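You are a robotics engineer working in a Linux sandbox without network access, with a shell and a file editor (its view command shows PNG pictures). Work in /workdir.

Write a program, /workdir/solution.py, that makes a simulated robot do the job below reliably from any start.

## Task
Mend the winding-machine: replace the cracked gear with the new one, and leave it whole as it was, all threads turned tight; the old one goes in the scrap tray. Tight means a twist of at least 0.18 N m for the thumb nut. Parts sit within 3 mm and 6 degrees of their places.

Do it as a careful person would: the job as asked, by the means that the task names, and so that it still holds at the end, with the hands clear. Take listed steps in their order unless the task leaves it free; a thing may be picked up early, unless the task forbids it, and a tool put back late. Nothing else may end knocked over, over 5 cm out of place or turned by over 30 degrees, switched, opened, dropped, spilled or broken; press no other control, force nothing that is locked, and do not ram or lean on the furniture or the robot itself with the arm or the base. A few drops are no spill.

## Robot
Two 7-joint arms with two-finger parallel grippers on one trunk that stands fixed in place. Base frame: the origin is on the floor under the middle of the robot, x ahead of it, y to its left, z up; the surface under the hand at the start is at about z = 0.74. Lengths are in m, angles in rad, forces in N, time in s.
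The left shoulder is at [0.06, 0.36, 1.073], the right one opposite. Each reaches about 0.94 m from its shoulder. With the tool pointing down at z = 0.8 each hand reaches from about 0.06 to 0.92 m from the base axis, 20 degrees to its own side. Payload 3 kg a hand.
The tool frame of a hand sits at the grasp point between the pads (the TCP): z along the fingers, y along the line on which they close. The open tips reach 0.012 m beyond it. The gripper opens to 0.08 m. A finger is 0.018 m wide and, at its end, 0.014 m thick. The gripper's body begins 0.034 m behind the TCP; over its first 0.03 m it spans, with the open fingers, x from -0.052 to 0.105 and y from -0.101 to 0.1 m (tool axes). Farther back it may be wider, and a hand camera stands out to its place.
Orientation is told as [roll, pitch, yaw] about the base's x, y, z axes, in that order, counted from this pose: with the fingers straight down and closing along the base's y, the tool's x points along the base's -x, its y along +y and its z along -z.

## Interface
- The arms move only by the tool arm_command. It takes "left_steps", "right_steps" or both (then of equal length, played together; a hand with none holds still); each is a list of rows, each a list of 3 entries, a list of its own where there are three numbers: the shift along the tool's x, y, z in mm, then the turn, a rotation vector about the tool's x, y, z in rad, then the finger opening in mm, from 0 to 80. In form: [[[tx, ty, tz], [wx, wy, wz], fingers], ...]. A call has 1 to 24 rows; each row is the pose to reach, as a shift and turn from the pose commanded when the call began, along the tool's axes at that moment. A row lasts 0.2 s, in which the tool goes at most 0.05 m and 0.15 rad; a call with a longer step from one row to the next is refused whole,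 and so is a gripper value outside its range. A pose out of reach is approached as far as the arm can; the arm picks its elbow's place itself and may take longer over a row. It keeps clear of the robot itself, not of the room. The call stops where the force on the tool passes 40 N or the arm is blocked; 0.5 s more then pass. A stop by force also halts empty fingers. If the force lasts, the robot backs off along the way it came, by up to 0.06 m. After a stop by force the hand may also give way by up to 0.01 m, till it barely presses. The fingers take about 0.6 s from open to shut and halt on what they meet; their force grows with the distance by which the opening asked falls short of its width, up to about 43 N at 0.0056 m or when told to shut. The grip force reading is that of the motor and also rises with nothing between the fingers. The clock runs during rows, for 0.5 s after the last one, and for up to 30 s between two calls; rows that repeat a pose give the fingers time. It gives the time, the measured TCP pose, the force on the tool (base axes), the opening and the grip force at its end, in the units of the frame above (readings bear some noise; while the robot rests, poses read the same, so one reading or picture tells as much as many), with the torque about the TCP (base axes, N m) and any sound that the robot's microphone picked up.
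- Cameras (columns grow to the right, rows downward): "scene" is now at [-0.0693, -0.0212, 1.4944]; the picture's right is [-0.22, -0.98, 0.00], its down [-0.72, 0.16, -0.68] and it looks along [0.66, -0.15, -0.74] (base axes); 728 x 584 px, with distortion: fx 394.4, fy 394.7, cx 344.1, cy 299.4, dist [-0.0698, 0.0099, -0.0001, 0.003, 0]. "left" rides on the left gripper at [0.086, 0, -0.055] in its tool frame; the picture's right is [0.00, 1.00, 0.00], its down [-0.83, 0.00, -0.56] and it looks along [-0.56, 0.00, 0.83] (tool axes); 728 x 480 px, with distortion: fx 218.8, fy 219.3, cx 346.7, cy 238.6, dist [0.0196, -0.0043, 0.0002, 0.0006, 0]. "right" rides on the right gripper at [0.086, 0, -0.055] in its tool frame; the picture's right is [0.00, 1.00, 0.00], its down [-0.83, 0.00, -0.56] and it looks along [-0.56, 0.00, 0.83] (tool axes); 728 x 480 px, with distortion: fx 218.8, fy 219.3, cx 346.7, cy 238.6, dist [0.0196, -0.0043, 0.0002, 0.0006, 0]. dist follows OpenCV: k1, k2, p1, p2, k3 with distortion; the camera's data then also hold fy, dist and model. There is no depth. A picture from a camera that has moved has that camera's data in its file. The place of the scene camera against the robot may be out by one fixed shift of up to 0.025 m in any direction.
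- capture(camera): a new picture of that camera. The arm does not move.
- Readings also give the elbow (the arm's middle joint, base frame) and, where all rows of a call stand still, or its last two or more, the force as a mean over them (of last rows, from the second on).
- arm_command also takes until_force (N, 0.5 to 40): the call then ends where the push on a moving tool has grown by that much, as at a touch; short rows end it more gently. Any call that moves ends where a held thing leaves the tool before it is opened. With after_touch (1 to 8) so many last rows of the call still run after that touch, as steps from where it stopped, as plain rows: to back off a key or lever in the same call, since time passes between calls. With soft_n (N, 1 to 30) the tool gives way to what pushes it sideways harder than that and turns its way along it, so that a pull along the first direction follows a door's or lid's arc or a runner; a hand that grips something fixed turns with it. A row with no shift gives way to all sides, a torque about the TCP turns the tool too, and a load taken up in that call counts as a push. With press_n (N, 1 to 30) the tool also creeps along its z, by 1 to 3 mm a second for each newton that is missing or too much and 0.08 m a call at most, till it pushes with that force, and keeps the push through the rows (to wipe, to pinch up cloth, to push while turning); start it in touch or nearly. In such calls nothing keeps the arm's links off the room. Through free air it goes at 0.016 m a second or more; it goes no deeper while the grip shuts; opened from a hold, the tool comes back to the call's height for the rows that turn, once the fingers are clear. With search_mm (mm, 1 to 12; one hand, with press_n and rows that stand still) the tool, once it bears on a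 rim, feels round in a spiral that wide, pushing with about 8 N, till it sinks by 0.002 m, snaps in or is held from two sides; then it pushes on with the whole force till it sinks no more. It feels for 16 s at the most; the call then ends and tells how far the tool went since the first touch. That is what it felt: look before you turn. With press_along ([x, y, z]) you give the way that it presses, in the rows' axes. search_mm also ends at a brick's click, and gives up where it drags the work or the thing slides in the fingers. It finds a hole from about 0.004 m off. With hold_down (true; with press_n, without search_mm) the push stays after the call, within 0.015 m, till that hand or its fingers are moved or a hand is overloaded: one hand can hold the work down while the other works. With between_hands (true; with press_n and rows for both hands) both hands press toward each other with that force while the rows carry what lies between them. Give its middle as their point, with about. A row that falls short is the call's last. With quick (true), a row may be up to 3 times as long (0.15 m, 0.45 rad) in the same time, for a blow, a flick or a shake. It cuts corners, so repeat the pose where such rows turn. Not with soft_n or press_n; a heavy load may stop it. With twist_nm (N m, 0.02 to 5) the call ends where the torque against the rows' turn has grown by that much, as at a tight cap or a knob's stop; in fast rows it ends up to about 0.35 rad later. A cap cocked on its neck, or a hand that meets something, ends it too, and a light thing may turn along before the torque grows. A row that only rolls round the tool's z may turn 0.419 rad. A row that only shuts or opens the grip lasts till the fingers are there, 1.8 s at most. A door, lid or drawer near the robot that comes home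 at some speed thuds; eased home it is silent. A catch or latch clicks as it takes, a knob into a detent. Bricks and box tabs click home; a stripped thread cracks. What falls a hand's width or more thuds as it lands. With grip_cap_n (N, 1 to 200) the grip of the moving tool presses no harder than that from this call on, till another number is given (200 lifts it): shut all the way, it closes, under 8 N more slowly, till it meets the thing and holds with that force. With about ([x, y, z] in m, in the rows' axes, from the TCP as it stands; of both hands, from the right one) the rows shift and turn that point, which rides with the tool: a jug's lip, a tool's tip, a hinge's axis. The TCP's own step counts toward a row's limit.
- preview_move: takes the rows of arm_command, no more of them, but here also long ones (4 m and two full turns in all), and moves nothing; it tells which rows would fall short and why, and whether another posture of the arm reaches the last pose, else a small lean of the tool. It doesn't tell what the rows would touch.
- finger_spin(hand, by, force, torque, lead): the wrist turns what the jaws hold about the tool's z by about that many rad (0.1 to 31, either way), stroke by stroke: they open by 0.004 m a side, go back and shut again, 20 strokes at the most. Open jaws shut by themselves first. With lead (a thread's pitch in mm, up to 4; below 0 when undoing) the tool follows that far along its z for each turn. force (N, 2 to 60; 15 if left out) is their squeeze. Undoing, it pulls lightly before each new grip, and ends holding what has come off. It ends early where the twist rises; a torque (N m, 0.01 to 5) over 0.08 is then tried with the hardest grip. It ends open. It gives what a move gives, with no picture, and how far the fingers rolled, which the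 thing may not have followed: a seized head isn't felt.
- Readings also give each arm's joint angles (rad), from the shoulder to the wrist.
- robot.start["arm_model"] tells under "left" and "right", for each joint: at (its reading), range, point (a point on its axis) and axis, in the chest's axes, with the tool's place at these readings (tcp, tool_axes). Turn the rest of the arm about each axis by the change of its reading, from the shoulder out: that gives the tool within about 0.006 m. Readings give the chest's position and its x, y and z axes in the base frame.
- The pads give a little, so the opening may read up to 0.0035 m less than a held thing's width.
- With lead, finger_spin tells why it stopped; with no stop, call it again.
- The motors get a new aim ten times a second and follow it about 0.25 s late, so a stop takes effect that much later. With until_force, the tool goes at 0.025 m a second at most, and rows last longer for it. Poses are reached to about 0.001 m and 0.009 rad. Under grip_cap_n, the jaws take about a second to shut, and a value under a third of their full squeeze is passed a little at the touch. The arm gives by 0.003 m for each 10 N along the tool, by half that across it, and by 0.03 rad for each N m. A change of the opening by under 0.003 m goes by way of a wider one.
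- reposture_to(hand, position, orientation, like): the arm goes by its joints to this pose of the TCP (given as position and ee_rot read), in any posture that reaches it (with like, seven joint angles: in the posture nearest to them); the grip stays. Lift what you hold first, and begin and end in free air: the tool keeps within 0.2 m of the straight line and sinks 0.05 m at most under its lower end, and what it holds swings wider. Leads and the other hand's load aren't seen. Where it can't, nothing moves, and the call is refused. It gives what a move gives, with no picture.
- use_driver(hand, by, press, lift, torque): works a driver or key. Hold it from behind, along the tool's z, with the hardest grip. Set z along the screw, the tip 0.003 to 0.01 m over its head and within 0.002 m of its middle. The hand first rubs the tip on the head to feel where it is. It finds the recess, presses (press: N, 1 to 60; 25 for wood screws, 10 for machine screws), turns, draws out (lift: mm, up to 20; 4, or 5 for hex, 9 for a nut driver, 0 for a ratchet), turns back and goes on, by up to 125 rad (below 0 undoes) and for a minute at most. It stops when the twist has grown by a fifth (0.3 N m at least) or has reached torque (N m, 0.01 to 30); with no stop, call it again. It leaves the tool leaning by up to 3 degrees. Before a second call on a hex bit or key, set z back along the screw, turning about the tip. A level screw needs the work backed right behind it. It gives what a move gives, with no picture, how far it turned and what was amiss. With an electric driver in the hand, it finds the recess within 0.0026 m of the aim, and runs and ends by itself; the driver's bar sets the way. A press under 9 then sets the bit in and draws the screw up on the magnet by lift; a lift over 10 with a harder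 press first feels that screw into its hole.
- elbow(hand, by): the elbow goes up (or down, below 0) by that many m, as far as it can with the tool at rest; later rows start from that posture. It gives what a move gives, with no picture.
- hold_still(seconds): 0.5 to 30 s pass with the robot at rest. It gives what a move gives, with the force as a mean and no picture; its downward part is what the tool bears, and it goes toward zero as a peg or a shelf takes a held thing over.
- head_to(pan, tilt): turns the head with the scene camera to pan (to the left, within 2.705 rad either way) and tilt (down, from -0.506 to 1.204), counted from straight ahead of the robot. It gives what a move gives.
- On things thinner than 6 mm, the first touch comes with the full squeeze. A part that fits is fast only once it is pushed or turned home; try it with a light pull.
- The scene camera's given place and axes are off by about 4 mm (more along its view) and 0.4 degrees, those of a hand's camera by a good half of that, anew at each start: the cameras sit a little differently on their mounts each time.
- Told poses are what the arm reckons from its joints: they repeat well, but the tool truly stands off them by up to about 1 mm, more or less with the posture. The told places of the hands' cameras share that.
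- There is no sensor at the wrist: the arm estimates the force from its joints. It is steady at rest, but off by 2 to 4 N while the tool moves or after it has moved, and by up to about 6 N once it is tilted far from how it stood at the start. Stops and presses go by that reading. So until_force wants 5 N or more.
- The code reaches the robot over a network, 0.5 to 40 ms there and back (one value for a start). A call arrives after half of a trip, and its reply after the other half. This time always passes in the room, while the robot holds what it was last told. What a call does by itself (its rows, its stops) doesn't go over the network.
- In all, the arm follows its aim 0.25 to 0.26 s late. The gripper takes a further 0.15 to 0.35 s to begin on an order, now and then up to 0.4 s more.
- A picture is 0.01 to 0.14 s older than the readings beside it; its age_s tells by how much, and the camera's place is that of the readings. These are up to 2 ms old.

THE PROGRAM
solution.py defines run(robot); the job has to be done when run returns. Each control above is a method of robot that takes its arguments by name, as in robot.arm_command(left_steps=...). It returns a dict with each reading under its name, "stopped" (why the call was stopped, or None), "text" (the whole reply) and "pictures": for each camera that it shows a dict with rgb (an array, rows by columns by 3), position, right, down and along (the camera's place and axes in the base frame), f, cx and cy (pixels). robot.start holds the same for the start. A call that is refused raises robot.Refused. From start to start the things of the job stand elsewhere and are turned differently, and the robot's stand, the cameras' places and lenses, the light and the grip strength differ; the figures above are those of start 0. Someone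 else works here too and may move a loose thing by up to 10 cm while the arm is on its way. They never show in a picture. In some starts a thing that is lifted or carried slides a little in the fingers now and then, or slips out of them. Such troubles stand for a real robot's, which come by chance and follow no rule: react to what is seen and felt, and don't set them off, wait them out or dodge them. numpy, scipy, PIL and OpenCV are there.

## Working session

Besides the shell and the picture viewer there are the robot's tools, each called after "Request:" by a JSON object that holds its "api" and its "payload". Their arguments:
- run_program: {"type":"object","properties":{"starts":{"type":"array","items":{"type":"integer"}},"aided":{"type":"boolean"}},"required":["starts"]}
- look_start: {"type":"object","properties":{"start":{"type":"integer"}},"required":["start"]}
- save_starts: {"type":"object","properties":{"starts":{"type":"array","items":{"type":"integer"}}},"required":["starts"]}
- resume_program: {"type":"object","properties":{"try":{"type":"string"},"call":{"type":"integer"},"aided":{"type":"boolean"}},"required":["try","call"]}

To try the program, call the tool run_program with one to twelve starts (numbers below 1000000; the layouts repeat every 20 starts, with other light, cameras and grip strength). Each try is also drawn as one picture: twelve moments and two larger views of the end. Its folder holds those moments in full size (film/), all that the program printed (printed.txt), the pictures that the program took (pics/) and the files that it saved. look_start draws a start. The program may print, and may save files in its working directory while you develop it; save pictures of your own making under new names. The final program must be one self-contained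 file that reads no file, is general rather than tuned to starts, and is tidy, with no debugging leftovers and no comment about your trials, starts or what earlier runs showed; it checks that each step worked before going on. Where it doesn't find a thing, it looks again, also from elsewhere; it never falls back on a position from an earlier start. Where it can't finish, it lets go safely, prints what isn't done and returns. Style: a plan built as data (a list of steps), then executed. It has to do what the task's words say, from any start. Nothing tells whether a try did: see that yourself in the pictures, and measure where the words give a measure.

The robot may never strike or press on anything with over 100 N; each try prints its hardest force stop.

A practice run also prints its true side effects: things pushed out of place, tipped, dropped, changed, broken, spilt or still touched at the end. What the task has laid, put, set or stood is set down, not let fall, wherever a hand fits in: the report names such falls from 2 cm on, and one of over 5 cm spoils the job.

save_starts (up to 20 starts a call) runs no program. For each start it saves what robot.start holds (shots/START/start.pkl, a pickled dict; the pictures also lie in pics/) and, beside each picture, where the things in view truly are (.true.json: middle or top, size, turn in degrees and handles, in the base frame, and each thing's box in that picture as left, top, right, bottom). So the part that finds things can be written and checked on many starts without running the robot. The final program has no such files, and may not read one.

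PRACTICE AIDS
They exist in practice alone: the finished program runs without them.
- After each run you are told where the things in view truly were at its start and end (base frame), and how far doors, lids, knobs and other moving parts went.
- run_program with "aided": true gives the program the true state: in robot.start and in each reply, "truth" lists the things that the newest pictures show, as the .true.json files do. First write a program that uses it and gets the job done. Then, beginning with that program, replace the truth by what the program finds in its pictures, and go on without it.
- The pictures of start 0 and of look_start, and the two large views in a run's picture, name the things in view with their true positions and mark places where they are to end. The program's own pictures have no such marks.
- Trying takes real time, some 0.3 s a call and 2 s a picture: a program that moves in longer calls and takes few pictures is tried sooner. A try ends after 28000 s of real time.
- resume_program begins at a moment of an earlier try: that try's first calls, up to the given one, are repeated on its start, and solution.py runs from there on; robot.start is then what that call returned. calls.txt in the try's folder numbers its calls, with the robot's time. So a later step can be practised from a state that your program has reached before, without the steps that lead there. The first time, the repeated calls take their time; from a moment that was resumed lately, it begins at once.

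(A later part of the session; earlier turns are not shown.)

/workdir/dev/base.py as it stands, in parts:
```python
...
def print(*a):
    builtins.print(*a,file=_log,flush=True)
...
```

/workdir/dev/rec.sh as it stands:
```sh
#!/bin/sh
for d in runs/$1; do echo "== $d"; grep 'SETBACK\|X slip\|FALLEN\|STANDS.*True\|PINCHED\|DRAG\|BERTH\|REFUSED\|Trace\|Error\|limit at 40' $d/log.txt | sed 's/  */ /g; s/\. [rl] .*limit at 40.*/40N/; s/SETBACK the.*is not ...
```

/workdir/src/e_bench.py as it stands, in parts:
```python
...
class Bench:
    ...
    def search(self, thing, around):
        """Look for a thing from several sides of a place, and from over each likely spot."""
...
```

Request:
{"api": "run_program", "payload": {"starts": [160,161,163,164,165,166,167,169,170,173,175,176], "aided": true}}

```text
start 160: the program ran to its end; ended at 911 s after 579 calls; force stops 0; side effects: none; picture: runs/020_start160/film.png
truly, at the start (base frame, m): pinion middle [0.585, -0.193, 0.786], turned -75.0 degrees; gear middle [0.586, -0.483, 0.768], turned 34.0 degrees; gear bridge middle [0.585, -0.15, 0.787], turned -90.0 degrees; crank middle [0.571, -0.112, 0.813], turned 150.0 degrees; winding cone middle [0.585, -0.193, 0.834], turned -75.0 degrees; axle cap middle [0.585, -0.12, 0.811], turned -90.0 degrees; thumb nut middle [0.585, -0.05, 0.799], turned -90.0 degrees; thumb nut middle [0.585, -0.25, 0.799], turned -90.0 degrees; cracked gear middle [0.588, -0.12, 0.786], turned -90.0 degrees; scrap tray top [0.61, 0.185, 0.755], turned -90.0 degrees; scrap tray middle [0.61, 0.185, 0.761], turned -90.0 degrees; winder base middle [0.585, -0.15, 0.782], turned -90.0 degrees; project board middle [0.545, -0.15, 0.745], turned -90.0 degrees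; winder leaflet middle [0.842, -0.149, 0.873], turned -87.0 degrees
truly, at the end (base frame, m): pinion middle [0.585, -0.193, 0.786], turned -75.0 degrees; gear middle [0.586, -0.483, 0.768], turned 34.0 degrees; gear bridge middle [0.585, -0.151, 0.787], turned -90.0 degrees; crank middle [0.426, 0.01, 0.771], turned 150.0 degrees; winding cone middle [0.464, -0.32, 0.792], turned -75.0 degrees; axle cap middle [0.417, -0.12, 0.757], turned 153.0 degrees; thumb nut middle [0.496, -0.004, 0.759], turned -130.0 degrees; thumb nut middle [0.416, -0.187, 0.759], turned -102.0 degrees; cracked gear middle [0.588, -0.121, 0.786], turned -90.0 degrees; scrap tray top [0.61, 0.185, 0.755], turned -90.0 degrees
take off cap: the cap is not in the fingers
take off cap: the cap is not clear for the fingers
take off first nut: the first nut is not in the fingers
take off bridge: the bridge is not in the fingers
fit bridge: the bridge is not in the fingers
The winder is mended.

start 161: the program ran to its end; ended at 884 s after 569 calls; force stops 0; side effects: none; picture: runs/020_start161/film.png
truly, at the start (base frame, m): pinion middle [0.535, -0.143, 0.786], turned -75.0 degrees; gear middle [0.481, -0.346, 0.768], turned -9.0 degrees; gear bridge middle [0.535, -0.1, 0.787], turned -90.0 degrees; crank middle [0.521, -0.062, 0.813], turned 150.0 degrees; winding cone middle [0.535, -0.143, 0.834], turned -75.0 degrees; axle cap middle [0.535, -0.07, 0.811], turned -90.0 degrees; thumb nut middle [0.535, 0.0, 0.799], turned -90.0 degrees; thumb nut middle [0.535, -0.2, 0.799], turned -90.0 degrees; cracked gear middle [0.538, -0.07, 0.786], turned -90.0 degrees; scrap tray top [0.56, 0.235, 0.755], turned -90.0 degrees; scrap tray middle [0.56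, 0.235, 0.761], turned -90.0 degrees; winder base middle [0.535, -0.1, 0.782], turned -90.0 degrees; project board middle [0.495, -0.1, 0.745], turned -90.0 degrees; winder leaflet middle [0.795, -0.115, 0.873], turned -94.0 degrees
truly, at the end (base frame, m): pinion middle [0.535, -0.143, 0.786], turned -75.0 degrees; gear middle [0.481, -0.346, 0.768], turned -9.0 degrees; gear bridge middle [0.534, -0.101, 0.787], turned -91.0 degrees; crank middle [0.376, 0.06, 0.771], turned 149.0 degrees; winding cone middle [0.415, -0.269, 0.792], turned -75.0 degrees; axle cap middle [0.363, -0.069, 0.757], turned -60.0 degrees; thumb nut middle [0.442, 0.047, 0.759], turned -128.0 degrees; thumb nut middle [0.364, -0.137, 0.759], turned -48.0 degrees; cracked gear middle [0.538, -0.071, 0.786], turned -91.0 degrees; scrap tray top [0.56, 0.235, 0.755], turned -90.0 degrees; yellow t-shirt middle [0.673, -0.671, 0.772], its own corners (two of the hem, then the upper outer ends) [[0.594, -0.676, 0.741], [0.666, -0.667, 0.741], [0.722, -0.769, 0.741], [0.618, -0.594, 0.741]], the middle of its top edge [0.757, -0.693, 0.745], 20% lying open
take off cap: the cap is not in the fingers
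take off first nut: the first nut is not in the fingers
take off bridge: the bridge is not in the fingers
fit bridge: the bridge is not in the fingers
The winder is mended.

start 163: the program ran to its end; ended at 980 s after 621 calls; force stops 0; side effects: none; picture: runs/020_start163/film.png
truly, at the start (base frame, m): pinion middle [0.635, -0.293, 0.786], turned -75.0 degrees; gear middle [0.639, -0.571, 0.768], turned 121.0 degrees; gear bridge middle [0.635, -0.25, 0.787], turned -90.0 degrees; crank middle [0.621, -0.212, 0.813], turned 150.0 degrees; winding cone middle [0.635, -0.293, 0.834], turned -75.0 degrees; axle cap middle [0.635, -0.22, 0.811], turned -90.0 degrees; thumb nut middle [0.635, -0.15, 0.799], turned -90.0 degrees; thumb nut middle [0.635, -0.35, 0.799], turned -90.0 degrees; cracked gear middle [0.638, -0.22, 0.786], turned -90.0 degrees; scrap tray top [0.66, 0.085, 0.755], turned -90.0 degrees; scrap tray middle [0.66, 0.085, 0.761], turned -90.0 degrees; project board middle [0.595, -0.25, 0.745], turned -90.0 degrees; winder base middle [0.635, -0.25, 0.782], turned -90.0 degrees; winder leaflet middle [0.925, -0.189, 0.873], turned -76.0 degrees
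truly, at the end (base frame, m): pinion middle [0.635, -0.292, 0.786], turned -75.0 degrees; gear middle [0.639, -0.571, 0.768], turned 121.0 degrees; gear bridge middle [0.635, -0.25, 0.787], turned -90.0 degrees; crank middle [0.475, -0.089, 0.771], turned 149.0 degrees; winding cone middle [0.516, -0.419, 0.792], turned -75.0 degrees; axle cap middle [0.465, -0.218, 0.757], turned -65.0 degrees; thumb nut middle [0.546, -0.102, 0.759], turned -110.0 degrees; thumb nut middle [0.466, -0.287, 0.759], turned -65.0 degrees; cracked gear middle [0.638, -0.219, 0.786], turned -89.0 degrees; scrap tray top [0.66, 0.085, 0.755], turned -90.0 degrees
take off cap: the cap is not in the fingers
take off first nut: the first nut is not in the fingers
take off bridge: the bridge is not in the fingers
take off bridge: the bridge is not in the fingers
fit bridge: the bridge is not in the fingers
fit bridge: the bridge leaves no room for the hand
The winder is mended.

start 164: the program ran to its end; ended at 999 s after 619 calls; force stops 1, the hardest at 40 N; side effects: none; picture: runs/020_start164/film.png
truly, at the start (base frame, m): pinion middle [0.485, -0.193, 0.786], turned -75.0 degrees; gear middle [0.441, -0.372, 0.768], turned -19.0 degrees; gear bridge middle [0.485, -0.15, 0.787], turned -90.0 degrees; crank middle [0.471, -0.112, 0.813], turned 150.0 degrees; winding cone middle [0.485, -0.193, 0.834], turned -75.0 degrees; axle cap middle [0.485, -0.12, 0.811], turned -90.0 degrees; thumb nut middle [0.485, -0.05, 0.799], turned -90.0 degrees; thumb nut middle [0.485, -0.25, 0.799], turned -90.0 degrees; cracked gear middle [0.488, -0.12, 0.786], turned -90.0 degrees; scrap tray top [0.51, 0.185, 0.755], turned -90.0 degrees; scrap tray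 middle [0.51, 0.185, 0.761], turned -90.0 degrees; winder base middle [0.485, -0.15, 0.782], turned -90.0 degrees; project board middle [0.445, -0.15, 0.745], turned -90.0 degrees; winder leaflet middle [0.779, -0.142, 0.873], turned -86.0 degrees; striped fabric bundle middle [0.965, 0.344, 0.8], turned -94.0 degrees
truly, at the end (base frame, m): pinion middle [0.485, -0.192, 0.786], turned -75.0 degrees; gear middle [0.441, -0.372, 0.768], turned -19.0 degrees; gear bridge middle [0.484, -0.15, 0.787], turned -90.0 degrees; crank middle [0.325, 0.01, 0.771], turned 149.0 degrees; winding cone middle [0.365, -0.319, 0.792], turned -76.0 degrees; axle cap middle [0.316, -0.119, 0.757], turned -90.0 degrees; thumb nut middle [0.396, -0.003, 0.759], turned -145.0 degrees; thumb nut middle [0.316, -0.187, 0.759], turned -84.0 degrees; cracked gear middle [0.488, -0.12, 0.786], turned -89.0 degrees; scrap tray top [0.51, 0.185, 0.755], turned -90.0 degrees; yellow t-shirt middle [0.623, -0.721, 0.772], its own corners (two of the hem, then the upper outer ends) [[0.544, -0.725, 0.741], [0.616, -0.717, 0.741], [0.672, -0.819, 0.741], [0.568, -0.644, 0.741]], the middle of its top edge [0.707, -0.743, 0.745], 20% lying open
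take off cap: the cap is not in the fingers
take off first nut: the first nut is not in the fingers
take off bridge: the bridge is not in the fingers
fit bridge: the bridge leaves no room for the hand
fit bridge: the bridge is not in the fingers
The winder is mended.

start 165: the program ran to its end; ended at 850 s after 552 calls; force stops 0; side effects: none; picture: runs/020_start165/film.png
truly, at the start (base frame, m): pinion middle [0.535, -0.243, 0.786], turned -75.0 degrees; gear middle [0.589, -0.434, 0.768], turned -61.0 degrees; gear bridge middle [0.535, -0.2, 0.787], turned -90.0 degrees; crank middle [0.521, -0.162, 0.813], turned 150.0 degrees; winding cone middle [0.535, -0.243, 0.834], turned -75.0 degrees; axle cap middle [0.535, -0.17, 0.811], turned -90.0 degrees; thumb nut middle [0.535, -0.1, 0.799], turned -90.0 degrees; thumb nut middle [0.535, -0.3, 0.799], turned -90.0 degrees; cracked gear middle [0.538, -0.17, 0.786], turned -90.0 degrees; scrap tray top [0.56, 0.135, 0.755], turned -90.0 degrees; project board middle [0.495, -0.2, 0.745], turned -90.0 degrees; winder base middle [0.535, -0.2, 0.782], turned -90.0 degrees; scrap tray middle [0.56, 0.135, 0.761], turned -90.0 degrees
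truly, at the end (base frame, m): pinion middle [0.535, -0.242, 0.786], turned -75.0 degrees; gear middle [0.589, -0.434, 0.768], turned -61.0 degrees; gear bridge middle [0.535, -0.2, 0.787], turned -90.0 degrees; crank middle [0.376, -0.041, 0.771], turned 150.0 degrees; winding cone middle [0.414, -0.37, 0.792], turned -75.0 degrees; axle cap middle [0.363, -0.166, 0.757], turned -91.0 degrees; thumb nut middle [0.446, -0.051, 0.759], turned -120.0 degrees; thumb nut middle [0.367, -0.238, 0.759], turned -78.0 degrees; cracked gear middle [0.538, -0.17, 0.786], turned -90.0 degrees; scrap tray top [0.56, 0.135, 0.755], turned -90.0 degrees
take off cap: the cap is not in the fingers
take off first nut: the first nut is not in the fingers
take off bridge: the bridge is not in the fingers
fit bridge: the bridge is not in the fingers
The winder is mended.

start 166: the program ran to its end; ended at 647 s after 454 calls; force stops 0; side effects: none; picture: runs/020_start166/film.png
truly, at the start (base frame, m): pinion middle [0.635, -0.093, 0.786], turned -75.0 degrees; gear middle [0.692, -0.332, 0.768], turned 139.0 degrees; gear bridge middle [0.635, -0.05, 0.787], turned -90.0 degrees; crank middle [0.621, -0.012, 0.813], turned 150.0 degrees; winding cone middle [0.635, -0.093, 0.834], turned -75.0 degrees; axle cap middle [0.635, -0.02, 0.811], turned -90.0 degrees; thumb nut middle [0.635, 0.05, 0.799], turned -90.0 degrees; thumb nut middle [0.635, -0.15, 0.799], turned -90.0 degrees; cracked gear middle [0.638, -0.02, 0.786], turned -90.0 degrees; scrap tray top [0.66, 0.285, 0.755], turned -90.0 degrees; project board middle [0.595, -0.05, 0.745], turned -90.0 degrees; scrap tray middle [0.66, 0.285, 0.761], turned -90.0 degrees; winder base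 middle [0.635, -0.05, 0.782], turned -90.0 degrees
truly, at the end (base frame, m): pinion middle [0.635, -0.093, 0.786], turned -75.0 degrees; gear middle [0.692, -0.332, 0.768], turned 139.0 degrees; gear bridge middle [0.636, -0.049, 0.787], turned -90.0 degrees; crank middle [0.475, 0.11, 0.771], turned 150.0 degrees; winding cone middle [0.514, -0.219, 0.792], turned -75.0 degrees; axle cap middle [0.463, -0.019, 0.757], turned -90.0 degrees; thumb nut middle [0.542, 0.097, 0.759], turned -134.0 degrees; thumb nut middle [0.463, -0.087, 0.759], turned -64.0 degrees; cracked gear middle [0.638, -0.02, 0.786], turned -90.0 degrees; scrap tray top [0.66, 0.285, 0.755], turned -90.0 degrees
take off cap: the cap is not in the fingers
take off first nut: the first nut is not in the fingers
take off bridge: the bridge is not in the fingers
take off bridge: there is no room for the bridge
fit bridge: the bridge is not in the fingers
The winder is mended.

start 167: the program ran to its end; ended at 926 s after 594 calls; force stops 0; side effects: none; picture: runs/020_start167/film.png
truly, at the start (base frame, m): pinion middle [0.685, -0.193, 0.786], turned -75.0 degrees; gear middle [0.771, -0.483, 0.768], turned -104.0 degrees; gear bridge middle [0.685, -0.15, 0.787], turned -90.0 degrees; crank middle [0.671, -0.112, 0.813], turned 150.0 degrees; winding cone middle [0.685, -0.193, 0.834], turned -75.0 degrees; axle cap middle [0.685, -0.12, 0.811], turned -90.0 degrees; thumb nut middle [0.685, -0.05, 0.799], turned -90.0 degrees; thumb nut middle [0.685, -0.25, 0.799], turned -90.0 degrees; cracked gear middle [0.688, -0.12, 0.786], turned -90.0 degrees; scrap tray top [0.71, 0.185, 0.755], turned -90.0 degrees; scrap tray middle [0.71, 0.185, 0.761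], turned -90.0 degrees; project board middle [0.645, -0.15, 0.745], turned -90.0 degrees; winder base middle [0.685, -0.15, 0.782], turned -90.0 degrees
truly, at the end (base frame, m): pinion middle [0.685, -0.192, 0.786], turned -75.0 degrees; gear middle [0.771, -0.483, 0.768], turned -104.0 degrees; gear bridge middle [0.685, -0.15, 0.787], turned -90.0 degrees; crank middle [0.526, 0.01, 0.771], turned 149.0 degrees; winding cone middle [0.565, -0.319, 0.792], turned -75.0 degrees; axle cap middle [0.517, -0.119, 0.757], turned -166.0 degrees; thumb nut middle [0.596, -0.002, 0.759], turned -102.0 degrees; thumb nut middle [0.512, -0.187, 0.759], turned -25.0 degrees; cracked gear middle [0.688, -0.12, 0.786], turned -90.0 degrees; scrap tray top [0.71, 0.185, 0.755], turned -90.0 degrees
take off cap: the cap is not in the fingers
take off first nut: the first nut is not in the fingers
take off bridge: the bridge is not in the fingers
fit bridge: the bridge is not in the fingers
The winder is mended.

start 169: the program ran to its end; ended at 941 s after 600 calls; force stops 0; side effects: none; picture: runs/020_start169/film.png
truly, at the start (base frame, m): pinion middle [0.585, -0.093, 0.786], turned -75.0 degrees; gear middle [0.574, -0.324, 0.768], turned -45.0 degrees; gear bridge middle [0.585, -0.05, 0.787], turned -90.0 degrees; crank middle [0.571, -0.012, 0.813], turned 150.0 degrees; winding cone middle [0.585, -0.093, 0.834], turned -75.0 degrees; axle cap middle [0.585, -0.02, 0.811], turned -90.0 degrees; thumb nut middle [0.585, 0.05, 0.799], turned -90.0 degrees; thumb nut middle [0.585, -0.15, 0.799], turned -90.0 degrees; cracked gear middle [0.588, -0.02, 0.786], turned -90.0 degrees; scrap tray top [0.61, 0.285, 0.755], turned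 -90.0 degrees; scrap tray middle [0.61, 0.285, 0.761], turned -90.0 degrees; winder base middle [0.585, -0.05, 0.782], turned -90.0 degrees; project board middle [0.545, -0.05, 0.745], turned -90.0 degrees; winder leaflet middle [0.88, -0.072, 0.873], turned -89.0 degrees; yellow t-shirt middle [0.723, -0.621, 0.772], its own corners (two of the hem, then the upper outer ends) [[0.644, -0.626, 0.741], [0.716, -0.617, 0.741], [0.772, -0.719, 0.741], [0.668, -0.544, 0.741]], the middle of its top edge [0.807, -0.643, 0.745], 20% lying open
truly, at the end (base frame, m): pinion middle [0.585, -0.093, 0.786], turned -75.0 degrees; gear middle [0.574, -0.324, 0.768], turned -45.0 degrees; gear bridge middle [0.584, -0.05, 0.787], turned -90.0 degrees; crank middle [0.428, 0.109, 0.771], turned 150.0 degrees; winding cone middle [0.466, -0.22, 0.792], turned -75.0 degrees; axle cap middle [0.414, -0.019, 0.757], turned -103.0 degrees; thumb nut middle [0.492, 0.096, 0.759], turned -141.0 degrees; thumb nut middle [0.413, -0.088, 0.759], turned -81.0 degrees; cracked gear middle [0.588, -0.021, 0.786], turned -89.0 degrees; scrap tray top [0.61, 0.285, 0.755], turned -90.0 degrees; yellow t-shirt middle [0.723, -0.621, 0.772], its own corners (two of the hem, then the upper outer ends) [[0.644, -0.626, 0.741], [0.716, -0.617, 0.741], [0.772, -0.719, 0.741], [0.668, -0.544, 0.741]], the middle of its top edge [0.807, -0.643, 0.745], 20% lying open
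take off cap: the cap is not in the fingers
take off first nut: the first nut is not in the fingers
take off bridge: the bridge is not in the fingers
fit bridge: the bridge leaves no room for the hand
fit bridge: the bridge is not in the fingers
fit bridge: the bridge is not in the fingers
The winder is mended.

start 170: the program ran to its end; ended at 940 s after 587 calls; force stops 0; side effects: none; picture: runs/020_start170/film.png
truly, at the start (base frame, m): pinion middle [0.485, -0.143, 0.786], turned -75.0 degrees; gear middle [0.472, -0.368, 0.768], turned -81.0 degrees; gear bridge middle [0.485, -0.1, 0.787], turned -90.0 degrees; crank middle [0.471, -0.062, 0.813], turned 150.0 degrees; winding cone middle [0.485, -0.143, 0.834], turned -75.0 degrees; axle cap middle [0.485, -0.07, 0.811], turned -90.0 degrees; thumb nut middle [0.485, 0.0, 0.799], turned -90.0 degrees; thumb nut middle [0.485, -0.2, 0.799], turned -90.0 degrees; cracked gear middle [0.488, -0.07, 0.786], turned -90.0 degrees; scrap tray top [0.51, 0.235, 0.755], turned -90.0 degrees; winder base middle [0.485, -0.1, 0.782], turned -90.0 degrees; winder leaflet middle [0.767, -0.176, 0.873], turned -94.0 degrees; project board middle [0.445, -0.1, 0.745], turned -90.0 degrees; scrap tray middle [0.51, 0.235, 0.761], turned -90.0 degrees
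truly, at the end (base frame, m): pinion middle [0.485, -0.143, 0.786], turned -75.0 degrees; gear middle [0.472, -0.368, 0.768], turned -81.0 degrees; gear bridge middle [0.485, -0.1, 0.787], turned -90.0 degrees; crank middle [0.326, 0.06, 0.771], turned 150.0 degrees; winding cone middle [0.364, -0.269, 0.792], turned -75.0 degrees; axle cap middle [0.317, -0.07, 0.757], turned -90.0 degrees; thumb nut middle [0.396, 0.047, 0.759], turned -144.0 degrees; thumb nut middle [0.316, -0.137, 0.759], turned -117.0 degrees; cracked gear middle [0.488, -0.07, 0.786], turned -90.0 degrees; scrap tray top [0.51, 0.235, 0.755], turned -90.0 degrees; yellow t-shirt middle [0.623, -0.671, 0.772], its own corners (two of the hem, then the upper outer ends) [[0.544, -0.676, 0.741], [0.616, -0.667, 0.741], [0.672, -0.769, 0.741], [0.568, -0.594, 0.741]], the middle of its top edge [0.707, -0.693, 0.745], 20% lying open
take off cap: the cap is not in the fingers
take off first nut: the first nut is not in the fingers
take off bridge: the bridge is not in the fingers
fit bridge: the bridge is not in the fingers
The winder is mended.

start 173: the program ran to its end; ended at 823 s after 584 calls; force stops 0; side effects: none; picture: runs/020_start173/film.png
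truly, at the start (base frame, m): pinion middle [0.685, -0.093, 0.786], turned -75.0 degrees; gear middle [0.682, -0.276, 0.768], turned -152.0 degrees; gear bridge middle [0.685, -0.05, 0.787], turned -90.0 degrees; crank middle [0.671, -0.012, 0.813], turned 150.0 degrees; winding cone middle [0.685, -0.093, 0.834], turned -75.0 degrees; axle cap middle [0.685, -0.02, 0.811], turned -90.0 degrees; thumb nut middle [0.685, 0.05, 0.799], turned -90.0 degrees; thumb nut middle [0.685, -0.15, 0.799], turned -90.0 degrees; cracked gear middle [0.688, -0.02, 0.786], turned -90.0 degrees; scrap tray top [0.71, 0.285, 0.755], turned -90.0 degrees; scrap tray middle [0.71, 0.285, 0.761], turned -90.0 degrees; project board middle [0.645, -0.05, 0.745], turned -90.0 degrees; winder base middle [0.685, -0.05, 0.782], turned -90.0 degrees
truly, at the end (base frame, m): pinion middle [0.685, -0.093, 0.786], turned -75.0 degrees; gear middle [0.682, -0.276, 0.768], turned -152.0 degrees; gear bridge middle [0.684, -0.052, 0.787], turned -90.0 degrees; crank middle [0.526, 0.111, 0.771], turned 149.0 degrees; winding cone middle [0.565, -0.219, 0.792], turned -75.0 degrees; axle cap middle [0.513, -0.019, 0.757], turned -46.0 degrees; thumb nut middle [0.593, 0.097, 0.759], turned -129.0 degrees; thumb nut middle [0.513, -0.087, 0.759], turned -40.0 degrees; cracked gear middle [0.687, -0.021, 0.786], turned -89.0 degrees; scrap tray top [0.71, 0.285, 0.755], turned -90.0 degrees
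take off cap: the cap is not in the fingers
take off first nut: the first nut is not in the fingers
take off bridge: the bridge is not in the fingers
fit bridge: the bridge is not in the fingers
The winder is mended.

start 175: the program ran to its end; ended at 778 s after 521 calls; force stops 0; side effects: none; picture: runs/020_start175/film.png
truly, at the start (base frame, m): pinion middle [0.635, -0.293, 0.786], turned -75.0 degrees; gear middle [0.565, -0.461, 0.768], turned -103.0 degrees; gear bridge middle [0.635, -0.25, 0.787], turned -90.0 degrees; crank middle [0.621, -0.212, 0.813], turned 150.0 degrees; winding cone middle [0.635, -0.293, 0.834], turned -75.0 degrees; axle cap middle [0.635, -0.22, 0.811], turned -90.0 degrees; thumb nut middle [0.635, -0.15, 0.799], turned -90.0 degrees; thumb nut middle [0.635, -0.35, 0.799], turned -90.0 degrees; cracked gear middle [0.638, -0.22, 0.786], turned -90.0 degrees; scrap tray top [0.66, 0.085, 0.755], turned -90.0 degrees; winder base middle [0.635, -0.25, 0.782], turned -90.0 degrees; scrap tray middle [0.66, 0.085, 0.761], turned -90.0 degrees; project board middle [0.595, -0.25, 0.745], turned -90.0 degrees; winder leaflet middle [0.923, -0.307, 0.873], turned -81.0 degrees
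truly, at the end (base frame, m): pinion middle [0.634, -0.293, 0.786], turned -75.0 degrees; gear middle [0.565, -0.461, 0.768], turned -103.0 degrees; gear bridge middle [0.634, -0.251, 0.787], turned -90.0 degrees; crank middle [0.477, -0.09, 0.771], turned 150.0 degrees; winding cone middle [0.49, -0.412, 0.792], turned -75.0 degrees; axle cap middle [0.464, -0.219, 0.757], turned -115.0 degrees; thumb nut middle [0.542, -0.103, 0.759], turned -126.0 degrees; thumb nut middle [0.463, -0.287, 0.759], turned -18.0 degrees; cracked gear middle [0.637, -0.22, 0.786], turned -90.0 degrees; scrap tray top [0.66, 0.085, 0.755], turned -90.0 degrees
take off cap: the cap is not in the fingers
take off first nut: the first nut is not in the fingers
take off bridge: the bridge is not in the fingers
fit bridge: the bridge is not in the fingers
The winder is mended.

start 176: the program ran to its end; ended at 850 s after 543 calls; force stops 0; side effects: none; picture: runs/020_start176/film.png
truly, at the start (base frame, m): pinion middle [0.585, -0.293, 0.786], turned -75.0 degrees; gear middle [0.541, -0.554, 0.768], turned -155.0 degrees; gear bridge middle [0.585, -0.25, 0.787], turned -90.0 degrees; crank middle [0.571, -0.212, 0.813], turned 150.0 degrees; winding cone middle [0.585, -0.293, 0.834], turned -75.0 degrees; axle cap middle [0.585, -0.22, 0.811], turned -90.0 degrees; thumb nut middle [0.585, -0.15, 0.799], turned -90.0 degrees; thumb nut middle [0.585, -0.35, 0.799], turned -90.0 degrees; cracked gear middle [0.588, -0.22, 0.786], turned -90.0 degrees; scrap tray top [0.61, 0.085, 0.755], turned -90.0 degrees; scrap tray middle [0.61, 0.085, 0.761], turned -90.0 degrees; winder base middle [0.585, -0.25, 0.782], turned -90.0 degrees; project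 board middle [0.545, -0.25, 0.745], turned -90.0 degrees; winder leaflet middle [0.826, -0.187, 0.873], turned -91.0 degrees
truly, at the end (base frame, m): pinion middle [0.584, -0.293, 0.786], turned -71.0 degrees; gear middle [0.541, -0.554, 0.768], turned -155.0 degrees; gear bridge middle [0.584, -0.25, 0.787], turned -91.0 degrees; crank middle [0.427, -0.089, 0.771], turned 150.0 degrees; winding cone middle [0.465, -0.418, 0.792], turned -78.0 degrees; axle cap middle [0.412, -0.218, 0.757], turned -174.0 degrees; thumb nut middle [0.493, -0.103, 0.759], turned -102.0 degrees; thumb nut middle [0.413, -0.286, 0.759], turned -41.0 degrees; cracked gear middle [0.587, -0.22, 0.786], turned -93.0 degrees; scrap tray top [0.61, 0.085, 0.755], turned -90.0 degrees
take off cap: the cap is not in the fingers
take off first nut: the first nut is not in the fingers
take off bridge: the bridge is not in the fingers
fit bridge: the bridge is not in the fingers
The winder is mended.
```

```bash
cd /workdir; cp -r src dev/old/src_020; grep -h 'INSERTED bridge' runs/020_*/log.txt | sed 's/  */ /g' | cut -c1-150; for s in 163 164 166 169; do dev/rec.sh 020_start$s 130 | grep -v 'cap\|nut' | grep -B3 -A3 'no room\|40N'; echo; done; grep -B4 'limit at 40' runs/020_start164/log.txt | cut -c1-230
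```

```text
 900.9 INSERTED bridge turn None rel (-0.4 -0.2 0.2 y-0.2 t0.3) ERR [-0.9 -0. -0. ] yaw -0.5 tilt 0
 874.7 INSERTED bridge turn None rel (-0.0 -0.5 1.1 y0.0 t0.3) ERR [-0.1 1.3 1.8] yaw 0.9 tilt 0
 970.6 INSERTED bridge turn None rel (-0.4 -0.1 0.6 y-0.0 t0.4) ERR [-0.9 0.1 0.3] yaw -0.2 tilt 180
 988.7 INSERTED bridge turn None rel (-0.6 0.2 -0.1 y0.0 t0.4) ERR [ 0.6 -1.4 -0. ] yaw -0.1 tilt 0
 841.4 INSERTED bridge turn None rel (0.3 -0.4 0.2 y0.2 t0.3) ERR [0.5 0.7 0.2] yaw -0.0 tilt 0
 636.4 INSERTED bridge turn None rel (0.1 -0.4 0.3 y-0.2 t0.2) ERR [-0.2 -0.9 0.5] yaw -0.4 tilt 179
 916.0 INSERTED bridge turn None rel (0.2 -0.2 0.1 y0.1 t0.2) ERR [-0. 1.1 0.2] yaw -0.1 tilt 0
 930.3 INSERTED bridge turn None rel (0.3 0.1 0.2 y-0.3 t0.1) ERR [-0.3 0.7 0.5] yaw -0.5 tilt 180
 928.8 INSERTED bridge turn None rel (0.9 -0.2 0.1 y0.1 t0.5) ERR [0.5 0.6 0.7] yaw -0.2 tilt 0
 812.3 INSERTED bridge turn None rel (-1.3 0.8 0.8 y-0.1 t0.3) ERR [-0.3 0.2 1. ] yaw -0.2 tilt 180
 768.5 INSERTED bridge turn None rel (-0.1 -0.1 0.3 y-0.0 t0.2) ERR [-0.2 0.6 0.4] yaw -0.2 tilt 179
 839.9 INSERTED bridge turn None rel (1.1 0.6 0.7 y-2.4 t0.0) ERR [0.1 1.2 1.2] yaw -1.3 tilt 0
 783.4 BERTH [0 -6 90] (510.0 -251.0 750.4 y89.9 t0.0)
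 805.2 FALLEN bridge 0.14 (510.3 -250.9 759.0 y-90.5 t179.8) share 0.89 w 0.63 CERR [-0.7 -0.9 0. ] truetilt 180 yaw -90.0
 805.2 STANDS bridge True (510.3 -250.9 750.9 y89.5 t0.1)
 834.5 SETBACK the bridge leaves no room for the hand
 848.9 FALLEN bridge 0.14 (538.9 -261.7 751.3 y88.6 t0.1) share 0.91 w 0.68 CERR [-1.1 -0.7 0.3] truetilt 180 yaw -91.0
 848.9 DRAG bridge [6.5 -18. 14.1] yaw -0 pull [-21.7 12.5 0. ]
 894.7 FALLEN bridge 0.14 (523.9 -253.2 758.9 y-94.0 t179.2) share 0.89 w 0.63 CERR [-0.2 -0.2 -0.1] truetilt 180 yaw -94.0

 573.6 BERTH [0 6 90] (361.0 -152.0 751.0 y89.8 t0.0)
 593.6 FALLEN bridge 0.14 (360.0 -151.4 751.3 y89.6 t0.1) share 0.80 w 0.45 CERR [-0. -1.4 0.3] truetilt 0 yaw -90.0
 593.6 STANDS bridge True (360.0 -151.4 751.3 y89.6 t0.0)
 646.8 SETBACK the bridge leaves no room for the hand
 660.3 FALLEN bridge 0.14 (390.0 -161.3 759.5 y-91.0 t179.8) share 0.87 w 0.59 CERR [-0. -1.3 0.5] truetilt 0 yaw -91.0
 660.3 DRAG bridge [6.6 -18. 14.1] yaw -0 pull [-21.7 12.5 0. ]
 682.3 40N
 703.5 FALLEN bridge 0.14 (388.9 -160.5 751.0 y89.1 t0.8) share 0.85 w 0.55 CERR [0.8 -1.5 0. ] truetilt 0 yaw -91.0
 703.5 DRAG bridge [6.6 -18. 14.2] yaw -0 pull [-21.7 12.5 0. ]
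 741.5 FALLEN bridge 0.14 (374.6 -150.9 759.3 y-92.0 t179.9) share 0.79 w 0.44 CERR [0.6 -0.9 0.3] truetilt 0 yaw -92.0

 421.5 FALLEN bridge 0.14 (590.5 -50.9 785.4 y-91.1 t178.4) share 0.86 w 0.58 CERR [-0.4 0.1 0.4] truetilt 2 yaw -91.0
 444.0 FALLEN bridge 0.14 (590.9 -50.7 785.4 y-91.1 t178.3) share 0.81 w 0.48 CERR [0. 0.3 0.4] truetilt 2 yaw -91.0
 444.0 STANDS bridge True (591.1 -50.5 777.5 y88.9 t0.2)
 469.2 SETBACK there is no room for the bridge
 471.0 SETBACK there is no room for the bridge
 522.8 X slip bridge True 4 10
 525.4 LOST
 540.4 FALLEN bridge 0.14 (535.9 -50.4 762.1 y-90.9 t168.6) share 0.78 w 0.59 CERR [-0.3 -0.4 3.2] truetilt 180 yaw -91.0

 546.2 DRAG bridge [7. -17.8 14.1] yaw -0 pull [-21.7 12.5 0. ]
 583.6 FALLEN bridge 0.14 (466.7 -47.6 759.2 y-91.2 t179.9) share 0.88 w 0.61 CERR [-0.3 0.4 0.2] truetilt 0 yaw -91.0
 583.6 STANDS bridge True (466.7 -47.6 751.1 y88.8 t0.0)
 637.2 SETBACK the bridge leaves no room for the hand
 650.6 FALLEN bridge 0.14 (484.4 -69.4 759.1 y-90.0 t179.9) share 0.83 w 0.51 CERR [-0.6 0.6 0.1] truetilt 0 yaw -90.0
 650.6 DRAG bridge [6.9 -17.8 14. ] yaw -0 pull [-21.7 12.5 0. ]
 699.6 FALLEN bridge 0.14 (473.1 -64.5 758.8 y-90.9 t179.7) share 0.85 w 0.55 CERR [-1. -0.5 -0.2] truetilt 0 yaw -91.0

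 660.3      DRAG bridge [  6.6 -18.   14.1] yaw -0 pull [-21.7  12.5   0. ]
 675.1      . r 24 [-15.2  19.1  50.3] 3.24 2.0  -> [ 397.3 -179.5  815.6] [ 0.  -0.3 -0.3] w2.2 g0 f [ 0.2 -1.4  0. ] tz 0.15 q [ 1.5  0.2 -0.9  2.7  0.6  0.3  0.1]  
 675.9      . r 1 [ 0.8  0.2 21.2] -0.00 2.0  -> [ 396.3 -179.3  794. ] [ 0.1  0.1 -0.1] w2.2 g0 f [-0.1 -0.9  0.9] tz 0.15 q [ 1.3  0.3 -0.7  2.7  0.8  0.3 -0.1]  
 680.0      . r 21 [-0.3 -0.1 30.4] -0.00 2.0 {'until_force': 5} -> [ 396.3 -179.6  771.4] [0.1 0.1 0.3] w2.2 g0 f [-1.1  1.2  0.5] tz 0.15 q [ 1.3  0.4 -0.6  2.7  1.   0.3 -0.2] stopped in row 18 (right hand): the force on the to
 682.3      . r 24 [21.6 12.6  0.1] 0.00 2.0 {'press_n': 7} -> [ 393.9 -177.5  771.4] [0.1 0.1 0.4] w2.2 g0 f [ 0.  -0.2  0.6] tz 0.03 q [ 1.3  0.4 -0.6  2.7  1.   0.2 -0.2] stopped in row 9 (right hand): the force on the tool pas
```

```bash
cd /workdir; for d in runs/020_*; do python - $d <<'E'
import re,sys
out=[];wx=None
for l in open(sys.argv[1]+'/log.txt'):
    m=re.search(r'SIGHT winder \((\S+)',l)
    if m: wx=float(m.group(1))
    if 'X slip bridge' in l: out.append('\n   SLIP'+l.split('bridge')[1].rstrip())
    m=re.search(r'FALLEN bridge \S+ \((\S+) .*truetilt (\d+)',l)
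    if m: out.append('x%.0f/t%s'%(float(m.group(1))-wx,m.group(2)))
    if 'DRAG bridge' in l: out.append('D')
    if 'PINCHED bridge' in l: out.append('P')
    if 'STANDS bridge True' in l: out.append('OK')
print(sys.argv[1],*out)
E
done
```

```text
runs/020_start160 
   SLIP False 3 10 x-44/t2 x-44/t2 OK 
   SLIP True 3 9 x-78/t35 x-78/t35 D x-83/t0 D x-102/t0 D x-111/t0 P x-124/t0 OK
runs/020_start161 
   SLIP False 3 10 x-76/t37 D x-83/t0 D x-95/t0 D x-112/t0 OK 
   SLIP True 3 9 x-73/t35 x-73/t35 D x-83/t0 D x-101/t0 P x-124/t0 OK
runs/020_start163 x-0/t0 OK 
   SLIP False 4 10 x-103/t180 D x-114/t180 OK 
   SLIP True 3 9 x-67/t133 D x-84/t180 D x-100/t180 D x-111/t180 P x-124/t180 OK x-96/t180 D x-111/t180 P x-125/t180 OK
runs/020_start164 
   SLIP False 4 10 x-68/t44 D x-84/t0 D x-99/t0 D x-109/t0 P x-125/t0 OK x-95/t0 D x-96/t0 D x-110/t0 P x-125/t0 OK 
   SLIP True 2 9 x-76/t38 D x-88/t0 D x-101/t0 D x-116/t0 OK
runs/020_start165 
   SLIP False 5 10 x-74/t33 D x-88/t0 D x-107/t0 P x-124/t0 OK 
   SLIP True 3 9 x-82/t29 x-82/t29 D x-88/t0 D x-109/t0 P x-31/t0 P x-125/t0 OK
runs/020_start166 
   SLIP False 3 10 x-44/t2 x-44/t2 OK 
   SLIP True 4 10 x-100/t180 x-99/t180 D x-115/t180 OK
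runs/020_start167 
   SLIP False 5 10 x-77/t36 D x-93/t0 D x-113/t0 P x-123/t0 OK 
   SLIP True 2 9 x-83/t28 D x-90/t0 D x-108/t0 P x-116/t0 P x-124/t0 OK
runs/020_start169 
   SLIP False 4 10 x-68/t46 D x-84/t0 D x-100/t0 D x-117/t0 OK x-100/t0 D x-111/t0 P x-122/t0 OK x-122/t0 OK 
   SLIP True 3 9 x-101/t180 x-102/t180 D x-118/t180 OK
runs/020_start170 
   SLIP False 3 10 x-72/t37 D x-84/t0 D x-99/t0 D x-112/t0 P x-124/t0 OK 
   SLIP True 3 9 x-81/t30 x-81/t30 D x-84/t0 D x-103/t0 D x-110/t0 P x-116/t0 P x-125/t0 OK
runs/020_start173 
   SLIP False 3 10 x-100/t180 D x-117/t180 OK 
   SLIP True 2 10 x-79/t146 D x-91/t180 D x-107/t180 P x-124/t180 OK
runs/020_start175 
   SLIP False 4 10 x-101/t180 D x-118/t180 OK 
   SLIP True 3 9 x-70/t141 x-70/t141 D x-87/t180 D x-102/t180 D x-122/t180 OK
runs/020_start176 
   SLIP False 15 24 x-75/t6 P x-124/t0 OK 
   SLIP True 3 10 x-76/t38 D x-86/t0 D x-103/t0 P x-124/t0 OK
```

```bash
cd /workdir; python - <<'E'
import re,cv2,numpy as np
ims=[]
for r,k in (('020_start169',0),('020_start169',-1),('020_start173',-1),('020_start167',-1)):
    L=open(f'runs/{r}/log.txt').read().split('\n'); ns=[]
    for i,l in enumerate(L):
        if '> take_hold bridge' in l:
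            n=[int(re.search(r'PIC (\d+)',m).group(1)) for m in L[i:i+8] if 'PIC' in m]
            ns+=n[:1]
    n=ns[k if k else 2]; print(r,ns)
    ims.append(cv2.imread(f'runs/{r}/p{n:03d}.png')[:400,130:580])
cv2.imwrite('v/faces.png',np.vstack([np.hstack(ims[:2]),np.hstack(ims[2:])]))
E
```

```text
020_start169 [44, 62, 66, 83, 89, 103]
020_start169 [44, 62, 66, 83, 89, 103]
020_start173 [51, 61, 65, 83]
020_start167 [52, 70, 74, 96]
```

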